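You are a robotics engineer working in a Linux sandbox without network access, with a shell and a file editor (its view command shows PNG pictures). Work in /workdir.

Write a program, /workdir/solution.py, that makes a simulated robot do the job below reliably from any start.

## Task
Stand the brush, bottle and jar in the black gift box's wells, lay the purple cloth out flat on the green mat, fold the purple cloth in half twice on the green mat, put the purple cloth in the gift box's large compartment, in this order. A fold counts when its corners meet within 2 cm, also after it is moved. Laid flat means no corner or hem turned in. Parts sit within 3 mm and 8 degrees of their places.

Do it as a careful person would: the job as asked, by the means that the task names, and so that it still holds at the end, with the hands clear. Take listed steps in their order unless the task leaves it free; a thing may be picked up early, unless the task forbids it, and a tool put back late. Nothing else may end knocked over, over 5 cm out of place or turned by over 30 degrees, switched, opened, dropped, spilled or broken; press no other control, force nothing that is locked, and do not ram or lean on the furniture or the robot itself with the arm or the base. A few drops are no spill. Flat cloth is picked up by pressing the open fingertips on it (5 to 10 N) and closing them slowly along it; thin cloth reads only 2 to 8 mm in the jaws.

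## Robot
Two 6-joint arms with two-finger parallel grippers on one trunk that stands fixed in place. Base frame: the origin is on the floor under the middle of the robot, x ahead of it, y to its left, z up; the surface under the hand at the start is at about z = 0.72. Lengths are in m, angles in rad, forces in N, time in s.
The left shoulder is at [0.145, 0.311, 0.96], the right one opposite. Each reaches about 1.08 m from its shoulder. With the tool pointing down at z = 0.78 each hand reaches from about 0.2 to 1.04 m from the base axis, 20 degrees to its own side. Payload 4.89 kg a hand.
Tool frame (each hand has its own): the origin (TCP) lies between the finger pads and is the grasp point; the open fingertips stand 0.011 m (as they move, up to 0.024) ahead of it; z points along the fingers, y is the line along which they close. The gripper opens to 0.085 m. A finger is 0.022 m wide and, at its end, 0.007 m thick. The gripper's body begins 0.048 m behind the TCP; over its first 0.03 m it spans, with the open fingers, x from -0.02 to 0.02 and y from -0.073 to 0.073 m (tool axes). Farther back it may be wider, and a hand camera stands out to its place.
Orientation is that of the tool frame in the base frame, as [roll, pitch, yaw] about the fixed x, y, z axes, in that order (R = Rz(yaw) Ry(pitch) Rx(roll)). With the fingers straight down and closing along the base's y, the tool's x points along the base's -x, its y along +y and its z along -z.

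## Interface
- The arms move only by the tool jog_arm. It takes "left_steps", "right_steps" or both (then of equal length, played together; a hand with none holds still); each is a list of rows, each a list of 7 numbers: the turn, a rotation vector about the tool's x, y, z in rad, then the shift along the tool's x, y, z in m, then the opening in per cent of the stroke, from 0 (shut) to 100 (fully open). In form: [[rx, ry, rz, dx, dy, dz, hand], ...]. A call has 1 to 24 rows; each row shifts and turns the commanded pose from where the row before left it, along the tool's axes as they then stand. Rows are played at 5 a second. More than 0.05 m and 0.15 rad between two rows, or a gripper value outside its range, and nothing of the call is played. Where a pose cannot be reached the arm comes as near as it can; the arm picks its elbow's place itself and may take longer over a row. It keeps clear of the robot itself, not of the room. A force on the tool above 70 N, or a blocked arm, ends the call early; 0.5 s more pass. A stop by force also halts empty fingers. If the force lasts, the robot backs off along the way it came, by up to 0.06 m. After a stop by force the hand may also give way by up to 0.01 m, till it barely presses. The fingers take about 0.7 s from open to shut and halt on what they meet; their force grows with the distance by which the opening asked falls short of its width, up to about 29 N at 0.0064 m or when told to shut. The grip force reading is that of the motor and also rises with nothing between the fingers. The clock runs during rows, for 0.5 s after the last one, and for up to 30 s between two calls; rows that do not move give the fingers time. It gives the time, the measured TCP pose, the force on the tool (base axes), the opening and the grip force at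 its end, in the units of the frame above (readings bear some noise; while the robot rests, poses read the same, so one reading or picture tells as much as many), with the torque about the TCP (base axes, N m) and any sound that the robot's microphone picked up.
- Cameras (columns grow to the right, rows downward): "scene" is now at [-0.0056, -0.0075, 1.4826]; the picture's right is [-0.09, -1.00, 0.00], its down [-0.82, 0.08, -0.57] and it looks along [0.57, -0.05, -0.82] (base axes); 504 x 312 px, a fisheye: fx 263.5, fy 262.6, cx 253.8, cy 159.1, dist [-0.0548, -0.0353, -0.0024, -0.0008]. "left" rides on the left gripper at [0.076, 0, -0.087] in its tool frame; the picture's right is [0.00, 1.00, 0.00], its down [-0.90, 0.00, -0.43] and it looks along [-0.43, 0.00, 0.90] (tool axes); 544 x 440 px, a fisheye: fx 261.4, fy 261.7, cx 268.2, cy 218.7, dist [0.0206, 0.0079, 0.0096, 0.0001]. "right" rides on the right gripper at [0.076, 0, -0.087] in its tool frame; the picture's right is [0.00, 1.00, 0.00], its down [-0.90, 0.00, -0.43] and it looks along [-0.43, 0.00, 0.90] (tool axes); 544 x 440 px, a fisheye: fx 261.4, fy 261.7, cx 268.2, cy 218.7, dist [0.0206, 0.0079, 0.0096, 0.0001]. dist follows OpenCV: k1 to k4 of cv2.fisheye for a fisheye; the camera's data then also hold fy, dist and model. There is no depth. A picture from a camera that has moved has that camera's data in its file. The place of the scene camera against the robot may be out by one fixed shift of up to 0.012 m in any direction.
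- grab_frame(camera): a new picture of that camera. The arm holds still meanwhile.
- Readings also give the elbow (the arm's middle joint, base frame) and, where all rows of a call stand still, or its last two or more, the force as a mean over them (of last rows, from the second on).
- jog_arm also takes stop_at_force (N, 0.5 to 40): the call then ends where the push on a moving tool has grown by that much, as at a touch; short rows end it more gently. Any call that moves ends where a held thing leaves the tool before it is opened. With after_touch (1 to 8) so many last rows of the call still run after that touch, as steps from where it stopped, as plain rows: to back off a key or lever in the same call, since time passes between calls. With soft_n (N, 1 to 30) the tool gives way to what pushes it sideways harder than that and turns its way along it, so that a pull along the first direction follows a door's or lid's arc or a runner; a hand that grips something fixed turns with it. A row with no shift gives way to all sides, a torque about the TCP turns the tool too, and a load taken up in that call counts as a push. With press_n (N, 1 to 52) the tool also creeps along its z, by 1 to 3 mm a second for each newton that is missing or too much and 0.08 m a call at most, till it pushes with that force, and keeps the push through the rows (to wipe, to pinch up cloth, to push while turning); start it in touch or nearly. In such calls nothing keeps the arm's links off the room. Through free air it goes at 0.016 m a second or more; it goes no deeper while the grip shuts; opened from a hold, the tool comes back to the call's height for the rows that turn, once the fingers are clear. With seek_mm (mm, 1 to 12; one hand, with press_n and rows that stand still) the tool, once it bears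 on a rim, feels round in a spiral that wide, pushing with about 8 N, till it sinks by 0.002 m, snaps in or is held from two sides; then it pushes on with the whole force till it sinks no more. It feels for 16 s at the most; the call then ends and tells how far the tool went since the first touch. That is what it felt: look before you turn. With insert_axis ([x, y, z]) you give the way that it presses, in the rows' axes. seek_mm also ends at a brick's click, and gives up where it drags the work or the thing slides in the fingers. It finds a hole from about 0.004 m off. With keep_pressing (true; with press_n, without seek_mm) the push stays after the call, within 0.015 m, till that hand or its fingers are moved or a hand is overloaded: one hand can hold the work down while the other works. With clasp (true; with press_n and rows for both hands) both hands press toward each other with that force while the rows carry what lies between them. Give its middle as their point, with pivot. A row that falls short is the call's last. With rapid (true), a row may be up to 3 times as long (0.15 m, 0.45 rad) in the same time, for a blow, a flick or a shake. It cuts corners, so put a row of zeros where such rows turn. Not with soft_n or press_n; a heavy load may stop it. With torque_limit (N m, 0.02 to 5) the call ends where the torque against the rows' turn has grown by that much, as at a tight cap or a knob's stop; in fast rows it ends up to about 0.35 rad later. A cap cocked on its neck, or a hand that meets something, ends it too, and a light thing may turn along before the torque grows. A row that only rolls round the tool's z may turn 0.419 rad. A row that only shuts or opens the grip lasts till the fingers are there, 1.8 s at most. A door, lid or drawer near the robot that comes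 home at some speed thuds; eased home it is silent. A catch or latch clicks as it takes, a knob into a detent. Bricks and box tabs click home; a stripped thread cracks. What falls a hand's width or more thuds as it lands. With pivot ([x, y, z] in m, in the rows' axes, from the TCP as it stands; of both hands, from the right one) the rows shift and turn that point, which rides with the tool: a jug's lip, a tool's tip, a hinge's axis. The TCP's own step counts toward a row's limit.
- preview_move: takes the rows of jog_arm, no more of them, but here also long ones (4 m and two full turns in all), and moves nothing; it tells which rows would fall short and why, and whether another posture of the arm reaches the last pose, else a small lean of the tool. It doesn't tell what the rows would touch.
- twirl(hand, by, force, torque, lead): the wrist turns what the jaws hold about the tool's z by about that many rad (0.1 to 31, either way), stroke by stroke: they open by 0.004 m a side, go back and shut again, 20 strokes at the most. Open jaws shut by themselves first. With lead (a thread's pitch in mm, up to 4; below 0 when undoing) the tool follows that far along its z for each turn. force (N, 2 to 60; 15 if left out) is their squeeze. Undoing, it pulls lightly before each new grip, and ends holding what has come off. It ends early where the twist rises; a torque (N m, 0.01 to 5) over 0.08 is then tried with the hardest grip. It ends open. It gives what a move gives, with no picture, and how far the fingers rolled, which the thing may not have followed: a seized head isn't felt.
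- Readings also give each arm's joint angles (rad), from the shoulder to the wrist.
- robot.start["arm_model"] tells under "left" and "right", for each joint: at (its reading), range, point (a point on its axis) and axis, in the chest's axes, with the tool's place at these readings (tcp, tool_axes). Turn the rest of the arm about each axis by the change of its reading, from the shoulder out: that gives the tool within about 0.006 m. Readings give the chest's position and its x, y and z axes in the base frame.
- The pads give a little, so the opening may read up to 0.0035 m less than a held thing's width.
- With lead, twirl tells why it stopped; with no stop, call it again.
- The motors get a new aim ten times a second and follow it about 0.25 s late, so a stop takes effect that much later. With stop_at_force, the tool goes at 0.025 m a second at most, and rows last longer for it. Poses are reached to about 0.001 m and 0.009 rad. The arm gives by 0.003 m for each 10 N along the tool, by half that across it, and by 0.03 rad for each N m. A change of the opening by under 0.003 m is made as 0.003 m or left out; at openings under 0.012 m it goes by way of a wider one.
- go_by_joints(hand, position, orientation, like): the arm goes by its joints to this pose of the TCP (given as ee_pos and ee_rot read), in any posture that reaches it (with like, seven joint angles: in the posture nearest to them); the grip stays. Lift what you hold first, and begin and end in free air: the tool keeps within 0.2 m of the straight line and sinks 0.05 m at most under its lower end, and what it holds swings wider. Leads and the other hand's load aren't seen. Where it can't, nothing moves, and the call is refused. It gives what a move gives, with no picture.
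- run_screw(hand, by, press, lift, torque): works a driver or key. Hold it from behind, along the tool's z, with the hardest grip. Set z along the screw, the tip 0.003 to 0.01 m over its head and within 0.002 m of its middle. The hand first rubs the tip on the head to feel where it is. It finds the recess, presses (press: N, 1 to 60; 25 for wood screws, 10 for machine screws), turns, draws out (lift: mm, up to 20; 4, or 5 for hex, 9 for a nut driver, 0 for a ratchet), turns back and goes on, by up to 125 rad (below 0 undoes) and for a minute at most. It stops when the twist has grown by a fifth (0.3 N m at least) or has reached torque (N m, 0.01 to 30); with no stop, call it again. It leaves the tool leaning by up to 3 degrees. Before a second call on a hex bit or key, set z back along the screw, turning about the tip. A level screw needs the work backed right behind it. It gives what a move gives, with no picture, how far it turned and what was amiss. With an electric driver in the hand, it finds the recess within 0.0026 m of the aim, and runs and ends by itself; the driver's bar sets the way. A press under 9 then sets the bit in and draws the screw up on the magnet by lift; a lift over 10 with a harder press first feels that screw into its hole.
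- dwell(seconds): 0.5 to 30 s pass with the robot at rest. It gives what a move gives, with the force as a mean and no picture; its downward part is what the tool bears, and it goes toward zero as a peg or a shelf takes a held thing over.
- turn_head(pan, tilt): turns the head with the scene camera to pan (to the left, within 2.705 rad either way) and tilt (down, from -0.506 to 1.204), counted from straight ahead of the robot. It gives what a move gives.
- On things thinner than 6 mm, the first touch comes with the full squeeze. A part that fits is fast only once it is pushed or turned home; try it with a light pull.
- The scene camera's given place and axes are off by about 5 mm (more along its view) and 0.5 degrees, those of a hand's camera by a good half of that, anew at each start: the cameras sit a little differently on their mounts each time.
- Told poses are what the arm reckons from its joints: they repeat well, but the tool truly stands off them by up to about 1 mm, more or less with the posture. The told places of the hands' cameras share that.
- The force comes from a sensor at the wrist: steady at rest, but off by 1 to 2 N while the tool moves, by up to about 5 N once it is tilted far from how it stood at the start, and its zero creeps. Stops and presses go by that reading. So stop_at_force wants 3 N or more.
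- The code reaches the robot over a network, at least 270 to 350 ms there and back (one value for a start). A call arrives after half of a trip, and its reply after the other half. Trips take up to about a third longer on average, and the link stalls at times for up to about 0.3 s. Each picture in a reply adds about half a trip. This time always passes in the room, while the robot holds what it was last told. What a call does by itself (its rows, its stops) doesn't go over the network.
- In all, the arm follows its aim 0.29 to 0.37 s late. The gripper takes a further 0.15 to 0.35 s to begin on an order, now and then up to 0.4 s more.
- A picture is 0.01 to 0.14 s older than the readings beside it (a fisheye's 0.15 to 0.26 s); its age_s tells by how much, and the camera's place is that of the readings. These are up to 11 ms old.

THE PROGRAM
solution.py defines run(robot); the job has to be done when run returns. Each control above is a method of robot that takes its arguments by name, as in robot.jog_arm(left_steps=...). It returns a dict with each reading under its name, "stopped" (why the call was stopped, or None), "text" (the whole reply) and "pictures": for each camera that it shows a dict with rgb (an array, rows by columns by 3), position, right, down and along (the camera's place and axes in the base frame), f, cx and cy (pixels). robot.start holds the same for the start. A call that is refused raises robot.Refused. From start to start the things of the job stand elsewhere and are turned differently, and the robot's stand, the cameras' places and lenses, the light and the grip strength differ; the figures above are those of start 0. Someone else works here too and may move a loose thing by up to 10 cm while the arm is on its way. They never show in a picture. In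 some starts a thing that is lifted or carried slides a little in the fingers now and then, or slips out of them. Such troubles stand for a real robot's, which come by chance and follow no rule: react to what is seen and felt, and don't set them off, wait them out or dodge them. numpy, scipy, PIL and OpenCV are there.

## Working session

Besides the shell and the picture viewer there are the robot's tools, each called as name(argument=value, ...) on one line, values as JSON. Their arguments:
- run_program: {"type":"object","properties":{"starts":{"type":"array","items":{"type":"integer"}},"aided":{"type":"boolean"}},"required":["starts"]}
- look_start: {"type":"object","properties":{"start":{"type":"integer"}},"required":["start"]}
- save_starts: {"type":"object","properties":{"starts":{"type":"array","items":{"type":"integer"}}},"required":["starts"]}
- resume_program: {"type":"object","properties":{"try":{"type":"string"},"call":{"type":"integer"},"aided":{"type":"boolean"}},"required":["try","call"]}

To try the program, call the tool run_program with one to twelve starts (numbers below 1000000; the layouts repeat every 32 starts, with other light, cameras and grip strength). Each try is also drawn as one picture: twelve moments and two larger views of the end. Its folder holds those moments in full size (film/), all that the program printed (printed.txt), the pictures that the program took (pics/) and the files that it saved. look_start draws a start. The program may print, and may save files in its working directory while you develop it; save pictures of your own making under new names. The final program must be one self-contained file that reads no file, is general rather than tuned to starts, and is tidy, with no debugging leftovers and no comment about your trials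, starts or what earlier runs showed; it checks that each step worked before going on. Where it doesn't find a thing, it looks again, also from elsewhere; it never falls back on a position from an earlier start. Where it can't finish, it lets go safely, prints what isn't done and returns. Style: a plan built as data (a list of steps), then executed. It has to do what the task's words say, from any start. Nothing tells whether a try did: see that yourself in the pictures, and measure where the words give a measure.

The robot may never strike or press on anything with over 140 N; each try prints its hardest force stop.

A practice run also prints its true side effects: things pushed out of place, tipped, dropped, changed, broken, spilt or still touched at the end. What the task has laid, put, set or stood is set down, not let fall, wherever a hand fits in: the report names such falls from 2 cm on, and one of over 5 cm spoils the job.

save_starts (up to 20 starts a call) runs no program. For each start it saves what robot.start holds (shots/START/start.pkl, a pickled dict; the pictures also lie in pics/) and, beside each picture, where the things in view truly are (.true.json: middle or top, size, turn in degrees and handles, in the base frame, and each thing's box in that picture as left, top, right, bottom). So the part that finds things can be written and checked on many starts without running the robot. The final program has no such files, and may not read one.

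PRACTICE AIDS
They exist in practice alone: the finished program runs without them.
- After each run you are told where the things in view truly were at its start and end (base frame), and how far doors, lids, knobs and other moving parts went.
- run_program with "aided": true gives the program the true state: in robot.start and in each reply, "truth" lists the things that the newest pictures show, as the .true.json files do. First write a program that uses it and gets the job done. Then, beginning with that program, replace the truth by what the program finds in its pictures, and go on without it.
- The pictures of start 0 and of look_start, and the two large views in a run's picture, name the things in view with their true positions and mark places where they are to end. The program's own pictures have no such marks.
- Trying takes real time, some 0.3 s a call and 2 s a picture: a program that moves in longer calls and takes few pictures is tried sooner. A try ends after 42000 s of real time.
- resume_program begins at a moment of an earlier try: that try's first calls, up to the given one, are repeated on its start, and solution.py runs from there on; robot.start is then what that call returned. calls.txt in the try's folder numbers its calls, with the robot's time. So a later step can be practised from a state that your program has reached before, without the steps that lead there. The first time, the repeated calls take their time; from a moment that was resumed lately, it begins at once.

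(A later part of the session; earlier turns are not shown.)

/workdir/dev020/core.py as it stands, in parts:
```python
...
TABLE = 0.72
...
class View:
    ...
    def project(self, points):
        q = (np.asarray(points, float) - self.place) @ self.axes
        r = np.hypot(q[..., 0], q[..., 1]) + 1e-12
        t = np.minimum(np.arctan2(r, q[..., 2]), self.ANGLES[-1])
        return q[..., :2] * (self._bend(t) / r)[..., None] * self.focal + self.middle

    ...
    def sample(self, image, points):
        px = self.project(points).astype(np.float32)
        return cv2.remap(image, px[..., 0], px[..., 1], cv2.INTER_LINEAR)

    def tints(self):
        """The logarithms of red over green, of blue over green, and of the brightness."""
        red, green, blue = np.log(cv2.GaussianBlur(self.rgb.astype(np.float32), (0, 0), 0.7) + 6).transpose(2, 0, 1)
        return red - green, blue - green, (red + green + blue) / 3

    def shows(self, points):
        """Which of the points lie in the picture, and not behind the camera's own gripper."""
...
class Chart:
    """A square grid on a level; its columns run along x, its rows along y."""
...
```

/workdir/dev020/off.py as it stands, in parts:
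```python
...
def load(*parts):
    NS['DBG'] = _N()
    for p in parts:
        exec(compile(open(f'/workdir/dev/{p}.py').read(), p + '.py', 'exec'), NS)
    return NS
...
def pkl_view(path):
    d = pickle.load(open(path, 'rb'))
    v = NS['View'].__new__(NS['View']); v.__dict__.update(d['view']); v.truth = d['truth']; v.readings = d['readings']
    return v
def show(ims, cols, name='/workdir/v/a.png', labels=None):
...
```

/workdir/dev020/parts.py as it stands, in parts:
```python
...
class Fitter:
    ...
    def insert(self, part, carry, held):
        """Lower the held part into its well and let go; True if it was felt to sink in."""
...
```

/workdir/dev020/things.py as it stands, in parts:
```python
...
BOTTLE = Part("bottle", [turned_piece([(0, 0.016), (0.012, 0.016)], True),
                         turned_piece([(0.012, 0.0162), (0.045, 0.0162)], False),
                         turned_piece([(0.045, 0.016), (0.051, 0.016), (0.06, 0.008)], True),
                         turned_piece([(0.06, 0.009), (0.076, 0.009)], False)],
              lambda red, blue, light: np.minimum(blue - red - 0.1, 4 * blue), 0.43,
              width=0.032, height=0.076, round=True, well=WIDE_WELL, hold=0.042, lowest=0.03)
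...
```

```bash
cd /workdir; cut -c1-230 runs/020_start34/log.txt | head -50; echo; cut -c1-230 runs/020_start51/log.txt | head -70
```

```text
   0.0 {'budget': 560, 'cap': 1000000000.0, 'edge': 1, 'sweep': 0.045, 'fold1': (0.048, 7, 0.031), 'fold2': (0.04, 10, 0.085), 'stow': 'pressed'}
   0.0 STEP find the green mat and the gift box 0 real 0
   9.2 mat [ 0.806 -0.304] out [ 1. -0.] box 0.7625031471252441 [0.746 0.201 0.728]
   9.2 STEP calibrate the hands' cameras 0 real 34
  45.4 mount left [ 2.8142 -1.23   -5.4493  2.4595  1.3698  6.0508]
  84.4 mount right [-1.126  -0.0536  4.0393  1.3661  0.3266  5.589 ]
  84.4 STEP stand the brush in its well 0 real 329
 106.8 spot brush 0.94 [-1.8  1.5 -0.5] 1 0
 106.8 spot bottle 0.68 [-0.3 -0.8 -1.7] 0 0
 106.8 spot jar 0.91 [-1.2 -1.1 -0.9] 0 0
 125.9 measure brush 0.97 [-0.8  0.1  0.2] 1 0
 125.9 carry brush True 0.15 right [ 0.9189 -0.0788  0.7642 -0.0292  0.0846 -0.0025] [0.7818 0.1075 0.772  0.0349 0.08   0.0028] 0.054000000000000006
 139.6 box 0.95 [ 0.5 -0.8 -0. ] -0.5 tilt 0.0
 143.8 still there 0.97 [ 1.2069 -0.0239]
 150.1 down [0.0819 0.2788 0.0959] [-0.3, -0.8, -0.4]
 152.2 gripped 0.0339 37.2 [-0.0815  0.2811 -0.0893]
 155.7 stopped stopped in row 8 (right hand): the held thing left the tool; the commanded pose is now the measured one
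 155.7 TROUBLE it slipped from the fingers
 162.3 STEP stand the brush in its well 1 real 584
 175.8 measure brush 0.95 [ 0.2 -0.2  0.8] 4 0
 188.7 measure brush 0.94 [-0.1 -0.3  2.5] 6 0
 188.7 carry brush True 0.09 left [ 0.8569  0.0112  0.7665 -0.0199  0.0251 -0.0005] [0.7848 0.1052 0.7719 0.0087 0.08   0.0007] 0.054000000000000006
 210.1 measure brush 0.95 [-0.8  0.   1.9] 2 0
 223.0 box 0.45 [ 0.9 30.8 -0. ] 0.0 tilt 0.0
 242.7 box 0.92 [-0.5  0.2 -0. ] -0.1 tilt 0.0
 242.7 TROUBLE there is no room to grip the brush
 242.7 STEP stand the brush in its well 2 real 839
 255.5 measure brush 0.95 [-0.6 -0.1  1.1] 2 0
 255.5 TROUBLE there is no room to grip the brush
 255.5 STEP stand the brush in its well 3 real 873
 268.6 measure brush 0.95 [-0.6 -0.   1.5] 2 0
 268.6 TROUBLE there is no room to grip the brush
 268.6 STEP stand the brush in its well 4 real 916
 281.8 measure brush 0.95 [-0.6 -0.   1.8] 3 0
 281.8 TROUBLE there is no room to grip the brush
 281.8 STEP stand the brush in its well 5 real 951
 294.8 measure brush 0.95 [-0.6 -0.1  1.8] 3 0
 294.8 TROUBLE there is no room to grip the brush
 294.8 STEP stand the brush in its well 6 real 988
 307.8 measure brush 0.94 [-0.6  0.1  2. ] 6 0
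 307.8 TROUBLE there is no room to grip the brush
 314.3 real 1033.6475141048431

   0.0 {'budget': 560, 'cap': 1000000000.0, 'edge': 1, 'sweep': 0.045, 'fold1': (0.04, 7, 0.085), 'fold2': (0.048, 10, 0.029), 'stow': 'ridge'}
   0.0 STEP find the green mat and the gift box 0 real 0
   9.8 mat [ 0.802 -0.358] out [ 1. -0.] box 0.7255968451499939 [ 0.717 -0.043  0.728]
   9.8 STEP calibrate the hands' cameras 0 real 32
  50.0 mount left [ 4.1256 -0.5193  1.413   3.8413 -0.3074 -5.3329]
  91.3 mount right [-2.4962  0.9748  1.44    4.1497  7.0397  4.6887]
  91.3 STEP stand the brush in its well 0 real 311
 109.1 spot brush 0.94 [ 2.4  0.4 -3.3] 0 0
 109.1 spot bottle 0.99 [-372.2  -56.7   -1.8] 0 0
 109.1 spot jar 0.9 [ 1.6  0.5 -3.4] 0 0
 127.8 measure brush 0.91 [ 1.5  0.6 -1.5] 6 0
 127.8 carry brush True 0.32 right [ 0.9184 -0.1197  0.7631 -1.3861 -0.0271  0.1452] [ 0.6826  0.0488  0.7725  0.0349 -0.1599 -0.0056] 0.054000000000000006
 142.4 box 1.0 [ 0.1  0.  -0. ] -0.3 tilt 0.0
 151.6 still there 0.97 [ 0.364  -2.0074]
 158.8 down [-0.052   0.3318  0.2527] [-0.5, -0.1, -0.1]
 161.0 gripped 0.034 29.6 [ 0.3693  0.0099 -0.2005]
 166.3 box check 0.6666666666666666 [2.3399 0.081  0.    ]
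 175.1 stopped stopped in row 16 (right hand): the held thing left the tool; the commanded pose is now the measured one
 175.1 TROUBLE it slipped from the fingers
 183.5 STEP stand the brush in its well 1 real 574
 197.6 measure brush 0.0 None None 0
 214.2 spot brush 0.91 [0.9 0.2 0.8] 5 0
 232.9 measure brush 0.94 [0.8 0.6 0.7] 1 0
 232.9 carry brush True 0.0 left [0.7305 0.0516 0.7818 0.36   0.0145 0.0055] [ 0.6936  0.0553  0.7712  0.0296  0.     -0.    ] 0.054000000000000006
 247.2 box 0.82 [ 1.6 -0.2 -0. ] -0.2 tilt 0.0
 251.7 still there 0.96 [0.0286 0.166 ]
 258.5 down [-0.3027 -0.0089 -0.1256] [-0.6, 0.8, 0.8]
 260.7 gripped 0.034 29.0 [0.2884 0.0983 0.1211]
 264.4 box check 0.5471698113207547 [-0.0545  0.2273  0.    ]
 269.4 lowered [-0.4812 -0.1233 16.1551] [0.1, 0.6, 1.5]
 269.4   inhand stuck v 44 true [ 0.6 -0.6 16.2] 0 seen [-1.8  0.3 16.4] 0.96 open 0.034
 288.1 seek [ 0.0188 -0.0233 15.0551] t: 288.1
left_ee_pos: [0.6946, 0.055, 0.7861]
left_ee_rot: [-3.14, -0.002, -3.11 bow: [0.1141, -0.484, 1.3771]
left joints allow a turn about the tool's z of: [3.316, -2.618]
the left tool went since the first touch: [0.0004, 0.0004, -0.0009]
chest position: [-0.0002, 0.0, 0.9601]
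chest axes: [[1.0, 0.0, 0.0002], [0.0, 1.0, 0.0], [-0.0002, 0.0, 1.0]]
head pan, tilt: [0.0, 0.918]
 306.6 box 1.0 [ 2.   0.2 -0. ] -0.1 tilt 0.0
 317.7 seated? brush 0.97 [ 0.6177  0.068  -2.273 ] 0.7
 317.7   TRUE seat brush [95.2 32.7  8. ] tilt 0 box [0.73, -0.04, 0.743] 92.0
 317.7 STEP stand the bottle in its well 0 real 966
 338.8 measure bottle 0.95 [-384.7  -70.9   -0.5] 0 0
 338.8 carry bottle True 0.01 right [ 0.5523 -0.0709  0.7804  0.5236  0.      0.    ] [ 0.7896  0.0361  0.7889  0.4337 -0.0019 -0.0032] 0.052000000000000005
 354.8 box 0.94 [ 0.9  0.6 -0. ] -0.4 tilt 0.0
 361.7 still there 0.84 [1.5036 1.758 ]
 368.0 down [ 0.0829 -0.3677  0.3315] [-0.1, 0.0, 0.2]
 370.8 gripped 0.0 21.9 [ 0.1121 -0.3599 -0.3315]
 370.8 TROUBLE the fingers missed the bottle
 377.9 STEP stand the bottle in its well 1 real 1111
 392.4 measure bottle 0.57 [-428.1  -91.1   -1.4] 1 0
 406.0 measure bottle 0.9 [-416.1  -69.7   10.9] 0 0
 406.0 carry bottle True -0.15 left [ 0.5209 -0.0697  0.7918  0.      0.      0.    ] [ 0.7888  0.0363  0.7889 -0.3958  0.0001 -0.0001] 0.052000000000000005
 427.9 measure bottle 0.0 None None 0
 447.4 measure bottle 0.9 [-412.   -56.5   10.4] 0 0
 447.4 carry bottle True -0.17 left [ 0.525  -0.0565  0.7912 -0.      0.      0.    ] [ 0.7888  0.0363  0.7889 -0.4153  0.     -0.    ] 0.052000000000000005
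 470.9 measure bottle 0.0 None None 0
 490.6 measure bottle 1.0 [-436.5  -80.7   -1.8] 0 0
 503.8 measure bottle 0.91 [-425.4  -62.8   13.6] 0 0
 503.8 carry bottle True -0.16 left [ 0.5116 -0.0628  0.7945  0.      0.      0.    ] [ 0.7888  0.0363  0.7889 -0.3342  0.0001 -0.0001] 0.052000000000000005
 525.4 measure bottle 0.0 None None 0
 546.5 measure bottle 0.9 [-416.6  -50.3    9.7] 0 0
 546.5 carry bottle True -0.18 left [ 0.5204 -0.0503  0.7906  0.      0.      0.    ] [ 0.7888  0.0363  0.7889 -0.3859  0.     -0.    ] 0.052000000000000005
 568.4 measure bottle 0.0 None None 0
 589.6 measure bottle 0.93 [-411.2  -42.6    3. ] 0 0
 589.6 carry bottle True -0.19 left [ 0.5258 -0.0426  0.7839 -0.      0.      0.    ] [ 0.7888  0.0362  0.7889 -0.396   0.     -0.    ] 0.052000000000000005
 613.3 measure bottle 0.0 None None 0
 613.3 TROUBLE the bottle could not be brought to its well
 613.3 STEP stand the bottle in its well 2 real 1699
```

```bash
cd /workdir; cat dev/things.py; cat dev/off.py
```

```text
# ---------------------------------------------------------------- seeing the mat

MAT = np.array([0.42, 0.44])     # its depth, and its width toward the gift box


def greenness(view):
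    red, blue, _ = view.tints()
    return np.minimum(-red - 0.2, -blue - 0.06)


def mat_corners(views):
    """The mat's corners as the views show them together, or None."""
    chart = Chart((0.6, 0.0), 0.9, 0.004)
    green = np.any([view.shows(chart.points) & (view.sample(greenness(view), chart.points) > 0) for view in views], 0)
    for outline, area in chart.patches(ndimage.binary_opening(ndimage.binary_closing(green), iterations=3))[:1]:
        corners = rectangle_round(outline)
        sides = np.linalg.norm(corners - np.roll(corners, 1, 0), axis=1)
        if area > 0.11 and 0.37 < sides.min() and sides.max() < 0.5:
            return corners
    return None


def mount_error(views, centre):
    """How a hand's camera sits off its told place: what makes the mat's lines fall together in its views."""
    points = Chart(centre, 0.2, 0.002).points
    on_mat = np.array([view.shows(points) & ndimage.binary_erosion(
        ndimage.binary_closing(view.sample(greenness(view), points) > 0, iterations=2), iterations=5) for view in views])
    used = on_mat & (on_mat.sum(0) > 1)
    error = np.zeros(6)
    for blur in (0.005, 0.002, 0.001):
        lines = []
        for view in views:
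            light, width = view.tints()[2], blur * view.focal[0] / (view.place[2] - TABLE)
            ridges = cv2.morphologyEx(light, cv2.MORPH_TOPHAT, np.ones((5, 5), np.uint8))
            lines.append(cv2.GaussianBlur(ridges, (0, 0), width))

        def misfit(x):
            layers = np.array([view.remounted(x).sample(image, points) for view, image in zip(views, lines)])
            layers /= (layers * used).sum((1, 2), keepdims=True) / (used.sum((1, 2), keepdims=True) + 1e-9) + 1e-9
            spread = (layers - (layers * used).sum(0) / np.maximum(used.sum(0), 1))[used]
            return np.concatenate([spread, x[:3] / 0.002, x[3:] / 0.004])
        error = refine(misfit, error, np.repeat([0.15 * blur, 0.5 * blur], 3), 6)
    return error


# ---------------------------------------------------------------- seeing the gift box

# The box's frame lies under its middle; x runs toward the insert with the wells.
BOX = np.array([0.29, 0.2, 0.03])
BOARD = 0.008                    # the box stands on a board
BOX_WALL, BOX_FLOOR, WELL_FLOOR, INSERT_TOP = 0.003, 0.004, 0.008, 0.016
COMPARTMENT = np.array([-0.045, 0.0, BOX_FLOOR])
LONG_WELL, WIDE_WELL, NARROW_WELL = (0.095, 0.0337), (0.074, -0.06), (0.12, -0.06)


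def ring(radius, count=24):
    return radius * heading(np.arange(count) * 2 * np.pi / count).T


def oblong(size, spacing):
    """Points along an oblong's sides, and the outward way at each."""
    points, ways = [], []
    for way in np.array([(1, 0), (0, 1), (-1, 0), (0, -1)]):
        reach = abs(leftward(way) @ size) / 2 - spacing / 2
        for along in np.linspace(-reach, reach, int(2 * reach / spacing) + 1):
            points.append(way * np.asarray(size) / 2 + along * leftward(way))
            ways.append(way)
    return np.array(points), np.array(ways, float)


def box_edges(filled):
    """Points on the box's sharp edges but for those of the filled wells, and the way to the dark side of each."""
    outer, inner = oblong(BOX[:2] - 0.002, 0.008), oblong(BOX[:2] - 2 * BOX_WALL, 0.008)
    wells = {LONG_WELL: oblong((0.036, 0.102), 0.004), WIDE_WELL: (ring(0.017), ring(1)), NARROW_WELL: (ring(0.015), ring(1))}
    edges = [(outer[0], BOX[2], -outer[1]), (inner[0], BOX[2], inner[1])]
    edges += [(rim + well, INSERT_TOP, -outward) for well, (rim, outward) in wells.items() if well not in filled]
    return np.vstack([at_height(xy, z) for xy, z, _ in edges]), np.vstack([at_height(way, 0) for *_, way in edges])


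def box_roughly(view, near, half):
    """Where a dark rim round a pale compartment and a grey insert fits best, and how well."""
    chart = Chart(near, half + 0.19, 0.005, TABLE + 0.027)
    light = np.where(view.shows(chart.points), view.sample(view.tints()[2], chart.points), np.nan)
    light = np.nan_to_num(light, nan=np.nanmedian(light) if np.isfinite(light).any() else 0.0).astype(np.float32)
    light = cv2.GaussianBlur(light, (0, 0), 1.0)
    around = Chart((0, 0), 0.1875, chart.cell).points[..., :2] + chart.cell / 2
    best = (-1.0, None)
    for yaw in np.radians(np.arange(0, 360, 4)):
        u, v = around @ heading(yaw), around @ leftward(heading(yaw))
        beyond = np.maximum(np.abs(u) - BOX[0] / 2, np.abs(v) - BOX[1] / 2)
        pattern = np.select([beyond > 0.004, beyond > -0.01, u > 0.05], [0.0, -1.0, 0.3], 0.75).astype(np.float32)
        match = cv2.matchTemplate(light, cv2.GaussianBlur(pattern, (0, 0), 1.0), cv2.TM_CCOEFF_NORMED)
        _, score, _, cell = cv2.minMaxLoc(match)
        if score > best[0]:
            centre = chart.place(np.add(cell, len(pattern) // 2))
            best = (score, Frame(at_height(centre, TABLE + BOARD), turned(UP * yaw)))
    return best


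def box_closely(views, guess, filled):
    """The box's frame fitted to its edges in the views, and the share of the edges that were found."""
    points, ways = box_edges(filled)
    lights = [view.tints()[2] for view in views]

    def moved(change):
        return guess.nudged(np.array([change[0], change[1], 0, 0, 0, change[2]]))

    change = np.zeros(3)
    for reach in (0.012, 0.006, 0.003, 0.0015):
        box, found, looked_for = moved(change), [], 0
        offsets, dark = np.linspace(-reach, reach, 41), ways @ box.axes.T
        for view, light in zip(views, lights):
            sight = view.place - box(points)
            facing = ((sight * dark).sum(1) > 0.12 * sight[:, 2]) & view.shows(box(points))
            if not facing.any():
                continue
            across = box(points[facing])[:, None] + dark[facing][:, None] * offsets[:, None]
            step = 0.0007 * dark[facing][:, None]
            drop = np.exp(view.sample(light, across - step)) - np.exp(view.sample(light, across + step))
            best = (drop * (1 - 0.5 * (offsets / reach) ** 2)).argmax(1)
            rows = np.arange(len(best))
            clear = (drop[rows, best] > 6) & (best > 0) & (best < len(offsets) - 1)
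            found.append((points[facing][clear], dark[facing][clear], across[rows, best][clear]))
            looked_for += facing.sum()
        if sum(len(each[0]) for each in found) < 25:
            return guess, 0.0
        own, normals, seen = map(np.vstack, zip(*found))

        def misfit(x):
            return ((moved(x)(own) - seen) * normals).sum(1)
        change = refine(misfit, change, np.array([0.001, 0.001, 0.01]), 6, reach / 5)
    return moved(change), float((np.abs(misfit(change)) < 0.001).sum() / looked_for)


# ---------------------------------------------------------------- seeing the parts

# A part is a stack of convex pieces on its foot; `coloured` marks those that show its tell-tale colour.
# It is gripped at the height `hold`, with the fingers ending no lower than `lowest`.
Piece = namedtuple("Piece", "points coloured")
Part = namedtuple("Part", "name pieces colour faintest width height round well hold lowest")


def turned_piece(profile, coloured):
    return Piece(np.vstack([at_height(ring(radius), z) for z, radius in profile]), coloured)


def block_piece(profile, size, coloured):
    corners = np.array([(1, 1), (-1, 1), (-1, -1), (1, -1)])
    return Piece(np.vstack([at_height(corners * (np.divide(size, 2) - inset), z)
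                            for z, slim in profile for inset in (slim + np.array([(0, 0.002), (0.002, 0)]))]), coloured)


BRUSH = Part("brush", [block_piece([(0, 0), (0.008, 0)], (0.034, 0.1), True),
                       block_piece([(0.008, 0), (0.027, 0), (0.03, 0.003)], (0.034, 0.1), True)],
             lambda red, blue, light: np.minimum(red, 3 * (0.12 - blue)), 0.19,
             width=0.034, height=0.03, round=False, well=LONG_WELL, hold=0.021, lowest=0.0125)
BOTTLE = Part("bottle", [turned_piece([(0, 0.016), (0.012, 0.016)], True),
                         turned_piece([(0.012, 0.0162), (0.045, 0.0162)], False),
                         turned_piece([(0.045, 0.016), (0.051, 0.016), (0.06, 0.008)], True),
                         turned_piece([(0.06, 0.009), (0.076, 0.009)], False)],
              lambda red, blue, light: np.minimum(blue - red - 0.1, 4 * blue), 0.43,
              width=0.032, height=0.076, round=True, well=WIDE_WELL, hold=0.042, lowest=0.03)
JAR = Part("jar", [turned_piece([(0, 0.0135), (0.017, 0.0135)], False),
                   turned_piece([(0.017, 0.014), (0.024, 0.014)], True)],
           lambda red, blue, light: np.minimum(-blue - 0.1, 3 * (0.42 - np.abs(red))) * (red > -0.15), 0.28,
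           width=0.028, height=0.024, round=True, well=NARROW_WELL, hold=0.02, lowest=0.012)
PARTS = (BRUSH, BOTTLE, JAR)


def drawn(part, frame, view, chart, sunk):
    """How much of each of the chart's cells the part's colour would cover in a view."""
    canvas = np.zeros((3 * chart.size,) * 2, np.uint8)
    eye = frame.inverse()(view.place)[2]
    for piece in sorted(part.pieces, key=lambda piece: -abs(piece.points[:, 2].mean() - eye)):
        points = np.maximum(piece.points, (-1, -1, sunk))
        cells = (chart.cells(view.cast(frame(points), chart.z)) * 3 + 1) * 16
        cv2.fillConvexPoly(canvas, cv2.convexHull(np.clip(cells, -2e4, 2e4).round().astype(np.int32)),
                           255 * piece.coloured, shift=4)
    return cv2.resize(canvas, (chart.size,) * 2, interpolation=cv2.INTER_AREA).astype(np.float32) / 255


def part_closely(part, views, guess, blurs=(4, 1.5, 0.8), sunk=0.0):
    """The part's frame fitted to its colour in the views, and how well the two overlap; `sunk` in a well, it stays level."""
    middle = guess(UP * part.height / 2)
    cell = np.mean([length(view.place - middle) / view.focal[0] for view in views])
    size = np.linalg.norm(np.vstack([piece.points for piece in part.pieces]) - UP * part.height / 2, axis=1).max()
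    chart = Chart(middle, 1.25 * size + 14 * cell, cell, middle[2])
    shown = np.array([view.shows(chart.points) for view in views])
    seen = np.array([view.sample(part.colour(*view.tints()), chart.points) for view in views]) * shown
    if (seen > part.faintest).sum() < 12:
        return guess, 0.0
    seen = np.clip((seen / np.percentile(seen[seen > part.faintest], 60) - 0.38) / 0.3, 0, 1)
    centred, foot = Frame(middle, guess.axes), Frame(-UP * part.height / 2, np.eye(3))
    stiffness = np.array([0, 0, 100, 0, 0, 0.5, 3.0])
    stiffness[3:5] = 300 if part.round or sunk else 15

    def expected(x):
        """The colour as the cameras would show it; the last number lets its edge creep in or out."""
        layers = [cv2.GaussianBlur(drawn(part, centred.nudged(x[:6]) * foot, view, chart, sunk), (0, 0), 1.6)
                  for view in views]
        return np.clip((np.array(layers) - 0.55 + x[6]) / 0.4 + 0.5, 0, 1) * shown

    change = np.zeros(7)
    for blur in blurs:
        def misfit(x):
            apart = [cv2.GaussianBlur(layer, (0, 0), blur).ravel() for layer in (expected(x) - seen).astype(np.float32)]
            return np.concatenate(apart + [x * stiffness])
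        change = refine(misfit, change, np.append(np.repeat([1.0, 1 / size], 3) * cell * max(0.5, blur / 3), 0.05), 6)
    model = expected(change)
    near = ndimage.maximum_filter(model, (1, 9, 9)) > 0
    overlap = np.minimum(model, seen).sum() / (np.maximum(model, seen * near).sum() + 12)
    DBG.creep = change[6]  # dbg
    return centred.nudged(change[:6]) * foot, float(overlap)


def resting_frames(part, xy, way):
    """The ways the part may rest with its colour seen at xy and stretched along `way`."""
    foot = at_height(xy, TABLE + 0.006)
    if not part.round:
        return [Frame(foot, turned(UP * (way + np.pi / 2)))]
    frames = [Frame(foot, np.eye(3))]
    for yaw in np.arange(6) * np.pi / 3:
        axes = turned(UP * yaw) @ turned([0, np.pi / 2, 0])
        frames.append(Frame(foot + UP * part.width / 2 - axes[:, 2] * part.height * 0.6, axes))
    return frames


def spot_part(part, views, near, half):
    """The part's frame where it fits best within `half` of `near`, and how well it fits."""
    level = TABLE + 0.006 + 0.7 * part.height
    chart = Chart(near, half, max(0.001, half / 250), level)
    face = part.width * (part.width if part.round else 0.1)
    places, best = [], (None, 0.0)
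    for view in views:
        mask = view.shows(chart.points) & (view.sample(part.colour(*view.tints()), chart.points) > part.faintest)
        for outline, area in chart.patches(ndimage.binary_opening(mask)):
            corners = rectangle_round(outline)
            long_side = max(corners[1] - corners[0], corners[2] - corners[1], key=length)
            centre = corners.mean(0)
            if 0.15 * face < area < 2.6 * face and all(length(centre - other) > 0.012 for other, _ in places):
                places.append((centre, bearing(long_side)))
    for centre, way in sorted(places, key=lambda each: length(each[0] - near[:2]))[:8]:
        seeing = [view for view in views if view.shows(at_height(centre, level))]
        for guess in resting_frames(part, centre, way) if seeing else []:
            frame, overlap = part_closely(part, seeing, guess, (4, 1.5))
            if overlap > best[1] and -0.012 < frame(UP * part.height / 2)[2] - TABLE < 0.075:
                best = frame, overlap
            if best[1] > 0.75:
                return best
    return best
"""offline helpers"""
import sys, json, pickle, glob, os
sys.path.insert(0, '/workdir/dev')
import numpy as np, cv2
from PIL import Image
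NS = {}
class _N:
    def __getattr__(s, k): return lambda *a, **k: None
def load(*parts):
    NS['DBG'] = _N()
    for p in parts:
        exec(compile(open(f'/workdir/dev/{p}.py').read(), p + '.py', 'exec'), NS)
    return NS
def file_view(path):
    j = json.load(open(path + '.json'))
    j = j.get('camera', j)
    j['rgb'] = np.array(Image.open(path + '.png').convert('RGB'))
    v = NS['View'](j); v.opening = None if 'scene' in path else 100
    return v
def pkl_view(path):
    d = pickle.load(open(path, 'rb'))
    v = NS['View'].__new__(NS['View']); v.__dict__.update(d['view']); v.truth = d['truth']; v.readings = d['readings']
    return v
def show(ims, cols, name='/workdir/v/a.png', labels=None):
    h = max(i.shape[0] for i in ims); w = max(i.shape[1] for i in ims)
    rows = (len(ims) + cols - 1) // cols
    W = np.zeros((rows * h, cols * w, 3), np.uint8)
    for k, i in enumerate(ims):
        if i.ndim == 2: i = np.dstack([i] * 3)
        i = np.ascontiguousarray(i.astype(np.uint8))
        if labels: cv2.putText(i, str(labels[k]), (2, 11), cv2.FONT_HERSHEY_PLAIN, 0.9, (255, 255, 0), 1)
        W[(k // cols) * h:(k // cols) * h + i.shape[0], (k % cols) * w:(k % cols) * w + i.shape[1]] = i
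    cv2.imwrite(name, W[..., ::-1]); print(W.shape)
```

```bash
cd /workdir; cat > t/pv.py <<'E'
import sys; sys.path.insert(0,'/workdir/dev')
from off import *
N=load('core','things')
ims=[];labs=[]
for a in sys.argv[2:]:
    r,s,n=a.split(':'); v=pkl_view(f'/workdir/runs/{r}_start{s}/d/v{int(n):03d}.pkl'); ims.append(v.rgb); labs.append(a)
show(ims,int(sys.argv[1]),labels=labs)
E
python t/pv.py 3 020:51:18 020:51:19 020:51:20 020:51:52 020:51:53 020:51:54
```

```text
(880, 1632, 3)
```

View /workdir/v/a.png

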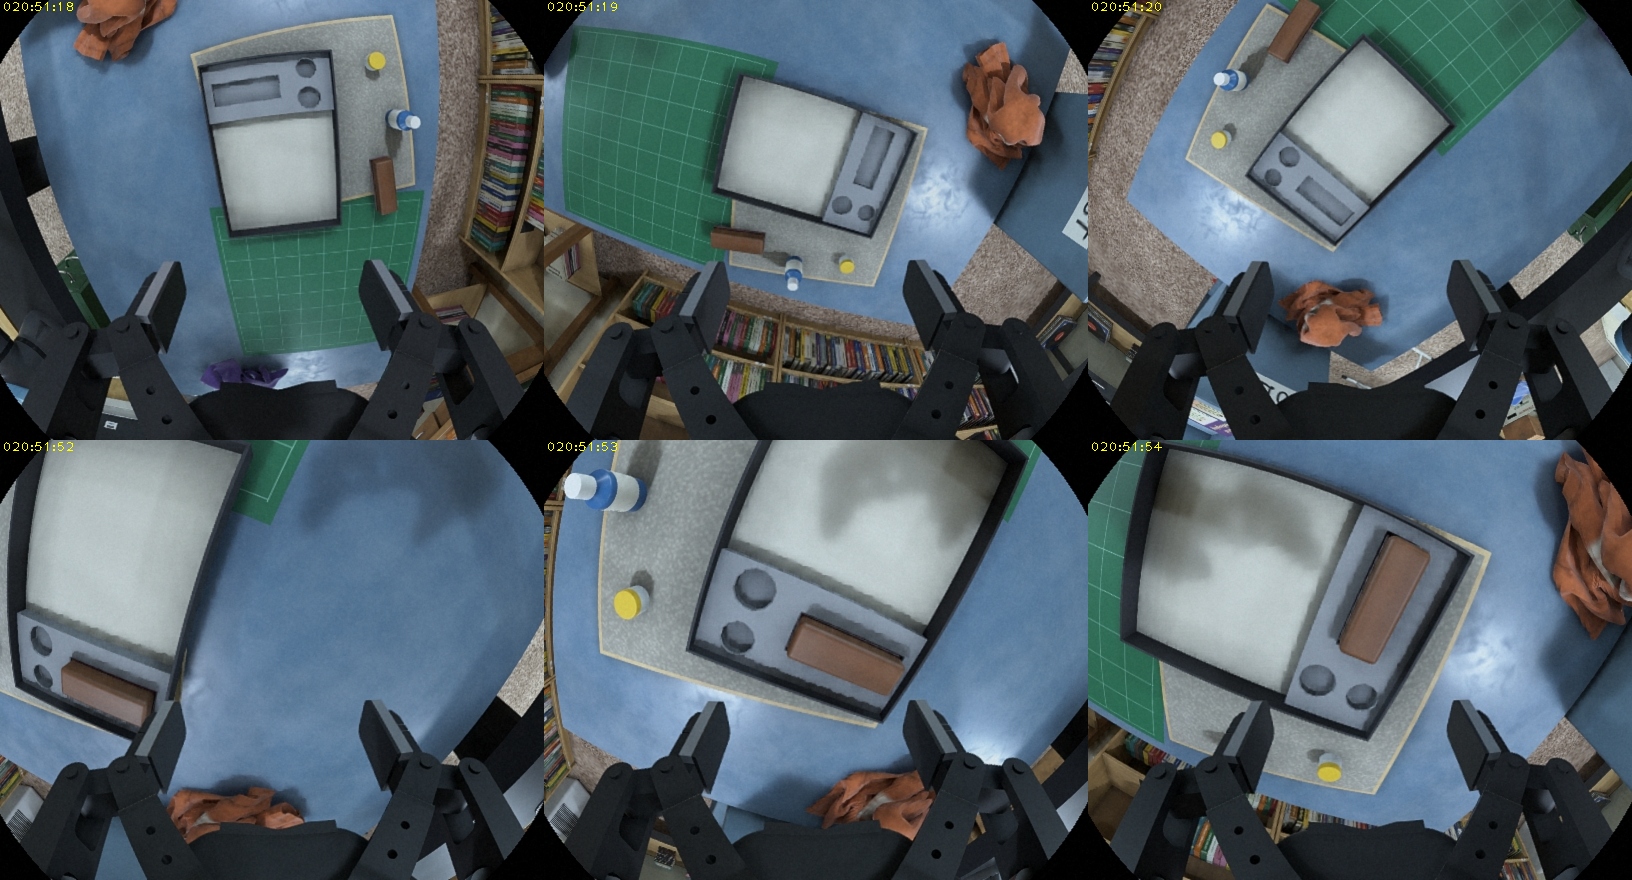

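```bash
cd /workdir; sed -n '/^class View/,/^class Chart/p' dev/core.py; cat > t/bl.py <<'E'
import sys; sys.path.insert(0,'/workdir/dev')
from off import *
N=load('core','things'); globals().update({k:N[k] for k in ('BOTTLE','Chart','TABLE','UP','Frame','drawn','at_height','mat_corners')})
for run in sorted(glob.glob('/workdir/runs/020_*')+glob.glob('/workdir/runs/01[2-5]_*')):
    out=[]
    for n in (18,19,20):
        f=f'{run}/d/v{n:03d}.pkl'
        if not os.path.exists(f): continue
        v=pkl_view(f); t=v.truth.get('cleaner bottle'); b=v.truth.get('black gift box')
        if not t or not hasattr(v,'focal'): continue
        c=BOTTLE.colour(*v.tints())
        p=v.project(np.array(t['centre'])).round().astype(int)
        w=c[max(p[1]-14,0):p[1]+15,max(p[0]-14,0):p[0]+15]
        ch=Chart(np.array(b['centre'][:2]),0.3,0.003,TABLE)
        s=v.sample(cv2.medianBlur(c.astype(np.float32),3),ch.points)[v.shows(ch.points)]
        if w.size: out.append((round(float(np.sort(w.ravel())[-25]),2), np.percentile(s,[80,95,99]).round(2).tolist()))
    if out: print(os.path.basename(run),out)
E
python t/bl.py
```

```text
class View:
    """One fisheye picture with its camera's place."""

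    ANGLES = np.linspace(0.0, 1.35, 1400)

    def __init__(self, picture, opening=None):
        self.rgb = np.ascontiguousarray(picture["rgb"])
        self.place = np.array(picture["position"], float)
        self.axes = np.array([picture["right"], picture["down"], picture["along"]], float).T
        self.focal = np.array([picture["f"], picture.get("fy", picture["f"])], float)
        self.middle = np.array([picture["cx"], picture["cy"]], float)
        self.dist = np.array(picture.get("dist", np.zeros(4)), float)
        self.opening = opening

    def remounted(self, error):
        """The same view from a camera that sits off by `error` (shift and turn in its own axes)."""
        view = copy.copy(self)
        view.place, view.axes = self.place + self.axes @ error[:3], self.axes @ turned(error[3:])
        return view

    def _bend(self, t):
        k, s = self.dist, t * t
        return t * (1 + s * (k[0] + s * (k[1] + s * (k[2] + s * k[3]))))

    def project(self, points):
        q = (np.asarray(points, float) - self.place) @ self.axes
        r = np.hypot(q[..., 0], q[..., 1]) + 1e-12
        t = np.minimum(np.arctan2(r, q[..., 2]), self.ANGLES[-1])
        return q[..., :2] * (self._bend(t) / r)[..., None] * self.focal + self.middle

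    def cast(self, points, z):
        """Where the points appear on the level z."""
        rays = np.asarray(points, float) - self.place
        return (self.place + rays * ((z - self.place[2]) / np.minimum(rays[..., 2:], -1e-3)))[..., :2]

    def sample(self, image, points):
        px = self.project(points).astype(np.float32)
        return cv2.remap(image, px[..., 0], px[..., 1], cv2.INTER_LINEAR)

    def tints(self):
        """The logarithms of red over green, of blue over green, and of the brightness."""
        red, green, blue = np.log(cv2.GaussianBlur(self.rgb.astype(np.float32), (0, 0), 0.7) + 6).transpose(2, 0, 1)
        return red - green, blue - green, (red + green + blue) / 3

    def shows(self, points):
        """Which of the points lie in the picture, and not behind the camera's own gripper."""
        rows, columns = self.rgb.shape[:2]
        px = self.project(points)
        across, down = np.moveaxis((px - self.middle) / self.focal, -1, 0)
        seen = (px > 1).all(-1) & (px < (columns - 2, rows - 2)).all(-1) & (np.hypot(across, down) < 1.03)
        if self.opening is not None:
            across, gap = np.abs(across), self.opening / 0.27
            seen &= (down < 0.05 + 0.7 * self.opening) | (across < gap - 0.02) & (down < 0.52) \
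                | (across > gap + 0.14 + 1.2 * np.maximum(down - 0.1, 0)) & (down < 0.3)
        return seen


class Chart:
012_start10 [(0.37, [0.26, 0.3, 0.31]), (0.37, [0.25, 0.29, 0.31]), (0.34, [0.26, 0.3, 0.31])]
012_start13 [(0.18, [0.15, 0.19, 0.21]), (0.18, [0.15, 0.19, 0.21]), (0.18, [0.15, 0.19, 0.21])]
012_start16 [(0.29, [0.32, 0.37, 0.38]), (0.27, [0.32, 0.36, 0.38]), (0.27, [0.32, 0.36, 0.38])]
012_start19 [(0.25, [0.21, 0.24, 0.26]), (0.26, [0.21, 0.24, 0.26]), (0.25, [0.21, 0.24, 0.26])]
012_start20 [(0.21, [0.18, 0.23, 0.24]), (0.21, [0.17, 0.22, 0.24]), (0.21, [0.17, 0.22, 0.24])]
012_start21 [(0.24, [0.24, 0.28, 0.36]), (0.25, [0.24, 0.28, 0.31]), (0.23, [0.24, 0.27, 0.33])]
012_start25 [(0.0, [0.15, 0.22, 0.31]), (0.08, [0.08, 0.21, 0.23]), (-0.0, [0.13, 0.22, 0.27])]
012_start27 [(0.19, [0.24, 0.3, 0.32]), (0.18, [0.23, 0.29, 0.31]), (0.19, [0.24, 0.29, 0.31])]
012_start31 [(0.08, [0.11, 0.14, 0.16]), (-0.01, [0.1, 0.14, 0.16]), (0.0, [0.11, 0.14, 0.16])]
012_start4 [(0.32, [0.31, 0.35, 0.38]), (0.4, [0.31, 0.35, 0.38]), (0.41, [0.32, 0.35, 0.38])]
012_start8 [(0.15, [0.17, 0.23, 0.25]), (0.15, [0.16, 0.22, 0.24]), (0.13, [0.17, 0.23, 0.25])]
012_start9 [(0.19, [0.21, 0.25, 0.27]), (0.28, [0.21, 0.25, 0.27]), (0.26, [0.21, 0.25, 0.27])]
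013_start10 [(0.39, [0.26, 0.3, 0.31]), (0.35, [0.25, 0.29, 0.31]), (0.35, [0.26, 0.3, 0.31])]
013_start13 [(0.21, [0.15, 0.19, 0.21]), (0.14, [0.15, 0.19, 0.21]), (0.16, [0.15, 0.19, 0.21])]
013_start16 [(0.29, [0.32, 0.37, 0.38]), (0.26, [0.32, 0.36, 0.38]), (0.28, [0.32, 0.37, 0.38])]
013_start19 [(0.26, [0.21, 0.24, 0.26]), (0.25, [0.21, 0.24, 0.26]), (0.24, [0.21, 0.24, 0.26])]
013_start20 [(0.21, [0.18, 0.23, 0.24]), (0.22, [0.17, 0.22, 0.24]), (0.21, [0.17, 0.22, 0.24])]
013_start21 [(0.22, [0.24, 0.27, 0.36]), (0.25, [0.24, 0.27, 0.31]), (0.3, [0.24, 0.28, 0.34])]
013_start25 [(0.0, [0.16, 0.22, 0.32]), (0.08, [0.08, 0.2, 0.23]), (-0.0, [0.13, 0.22, 0.27])]
013_start27 [(0.17, [0.24, 0.3, 0.32]), (0.18, [0.23, 0.29, 0.31]), (0.19, [0.24, 0.29, 0.31])]
013_start31 [(0.09, [0.1, 0.14, 0.15]), (-0.01, [0.1, 0.14, 0.16]), (-0.01, [0.11, 0.14, 0.16])]
013_start4 [(0.33, [0.31, 0.35, 0.38]), (0.44, [0.31, 0.35, 0.38]), (0.42, [0.31, 0.35, 0.38])]
013_start8 [(0.15, [0.17, 0.23, 0.25]), (0.15, [0.16, 0.22, 0.24]), (0.12, [0.17, 0.23, 0.25])]
013_start9 [(0.18, [0.21, 0.25, 0.27]), (0.27, [0.21, 0.25, 0.27]), (0.25, [0.21, 0.25, 0.27])]
020_start33 [(0.51, [0.1, 0.17, 0.18]), (0.58, [0.09, 0.16, 0.18]), (0.56, [0.11, 0.17, 0.18])]
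020_start34 [(0.59, [0.14, 0.19, 0.21]), (0.6, [0.14, 0.19, 0.21]), (0.64, [0.14, 0.19, 0.21])]
020_start35 [(0.73, [0.27, 0.31, 0.33]), (0.81, [0.26, 0.31, 0.33]), (0.86, [0.27, 0.31, 0.33])]
020_start36 [(0.6, [0.16, 0.23, 0.25]), (0.54, [0.17, 0.22, 0.24]), (0.6, [0.19, 0.23, 0.25])]
020_start39 [(0.66, [0.16, 0.23, 0.24]), (0.65, [0.17, 0.22, 0.24]), (0.68, [0.19, 0.23, 0.25])]
020_start42 [(0.4, [0.16, 0.2, 0.22]), (0.72, [0.15, 0.2, 0.21]), (0.73, [0.16, 0.2, 0.21])]
020_start45 [(0.8, [0.32, 0.37, 0.4]), (0.8, [0.32, 0.36, 0.38]), (0.85, [0.33, 0.38, 0.4])]
020_start48 [(0.75, [0.25, 0.31, 0.33]), (0.71, [0.22, 0.3, 0.33]), (0.67, [0.25, 0.31, 0.33])]
020_start50 [(0.72, [0.22, 0.29, 0.31]), (0.68, [0.23, 0.29, 0.31]), (0.7, [0.26, 0.3, 0.31])]
020_start51 [(0.87, [0.39, 0.43, 0.45]), (0.86, [0.37, 0.42, 0.45]), (0.85, [0.39, 0.42, 0.44])]
020_start57 [(0.65, [0.16, 0.23, 0.25]), (0.61, [0.18, 0.23, 0.25]), (0.66, [0.2, 0.24, 0.25])]
020_start63 [(0.7, [0.27, 0.32, 0.34]), (0.32, [0.28, 0.32, 0.34]), (0.75, [0.28, 0.32, 0.34])]
```

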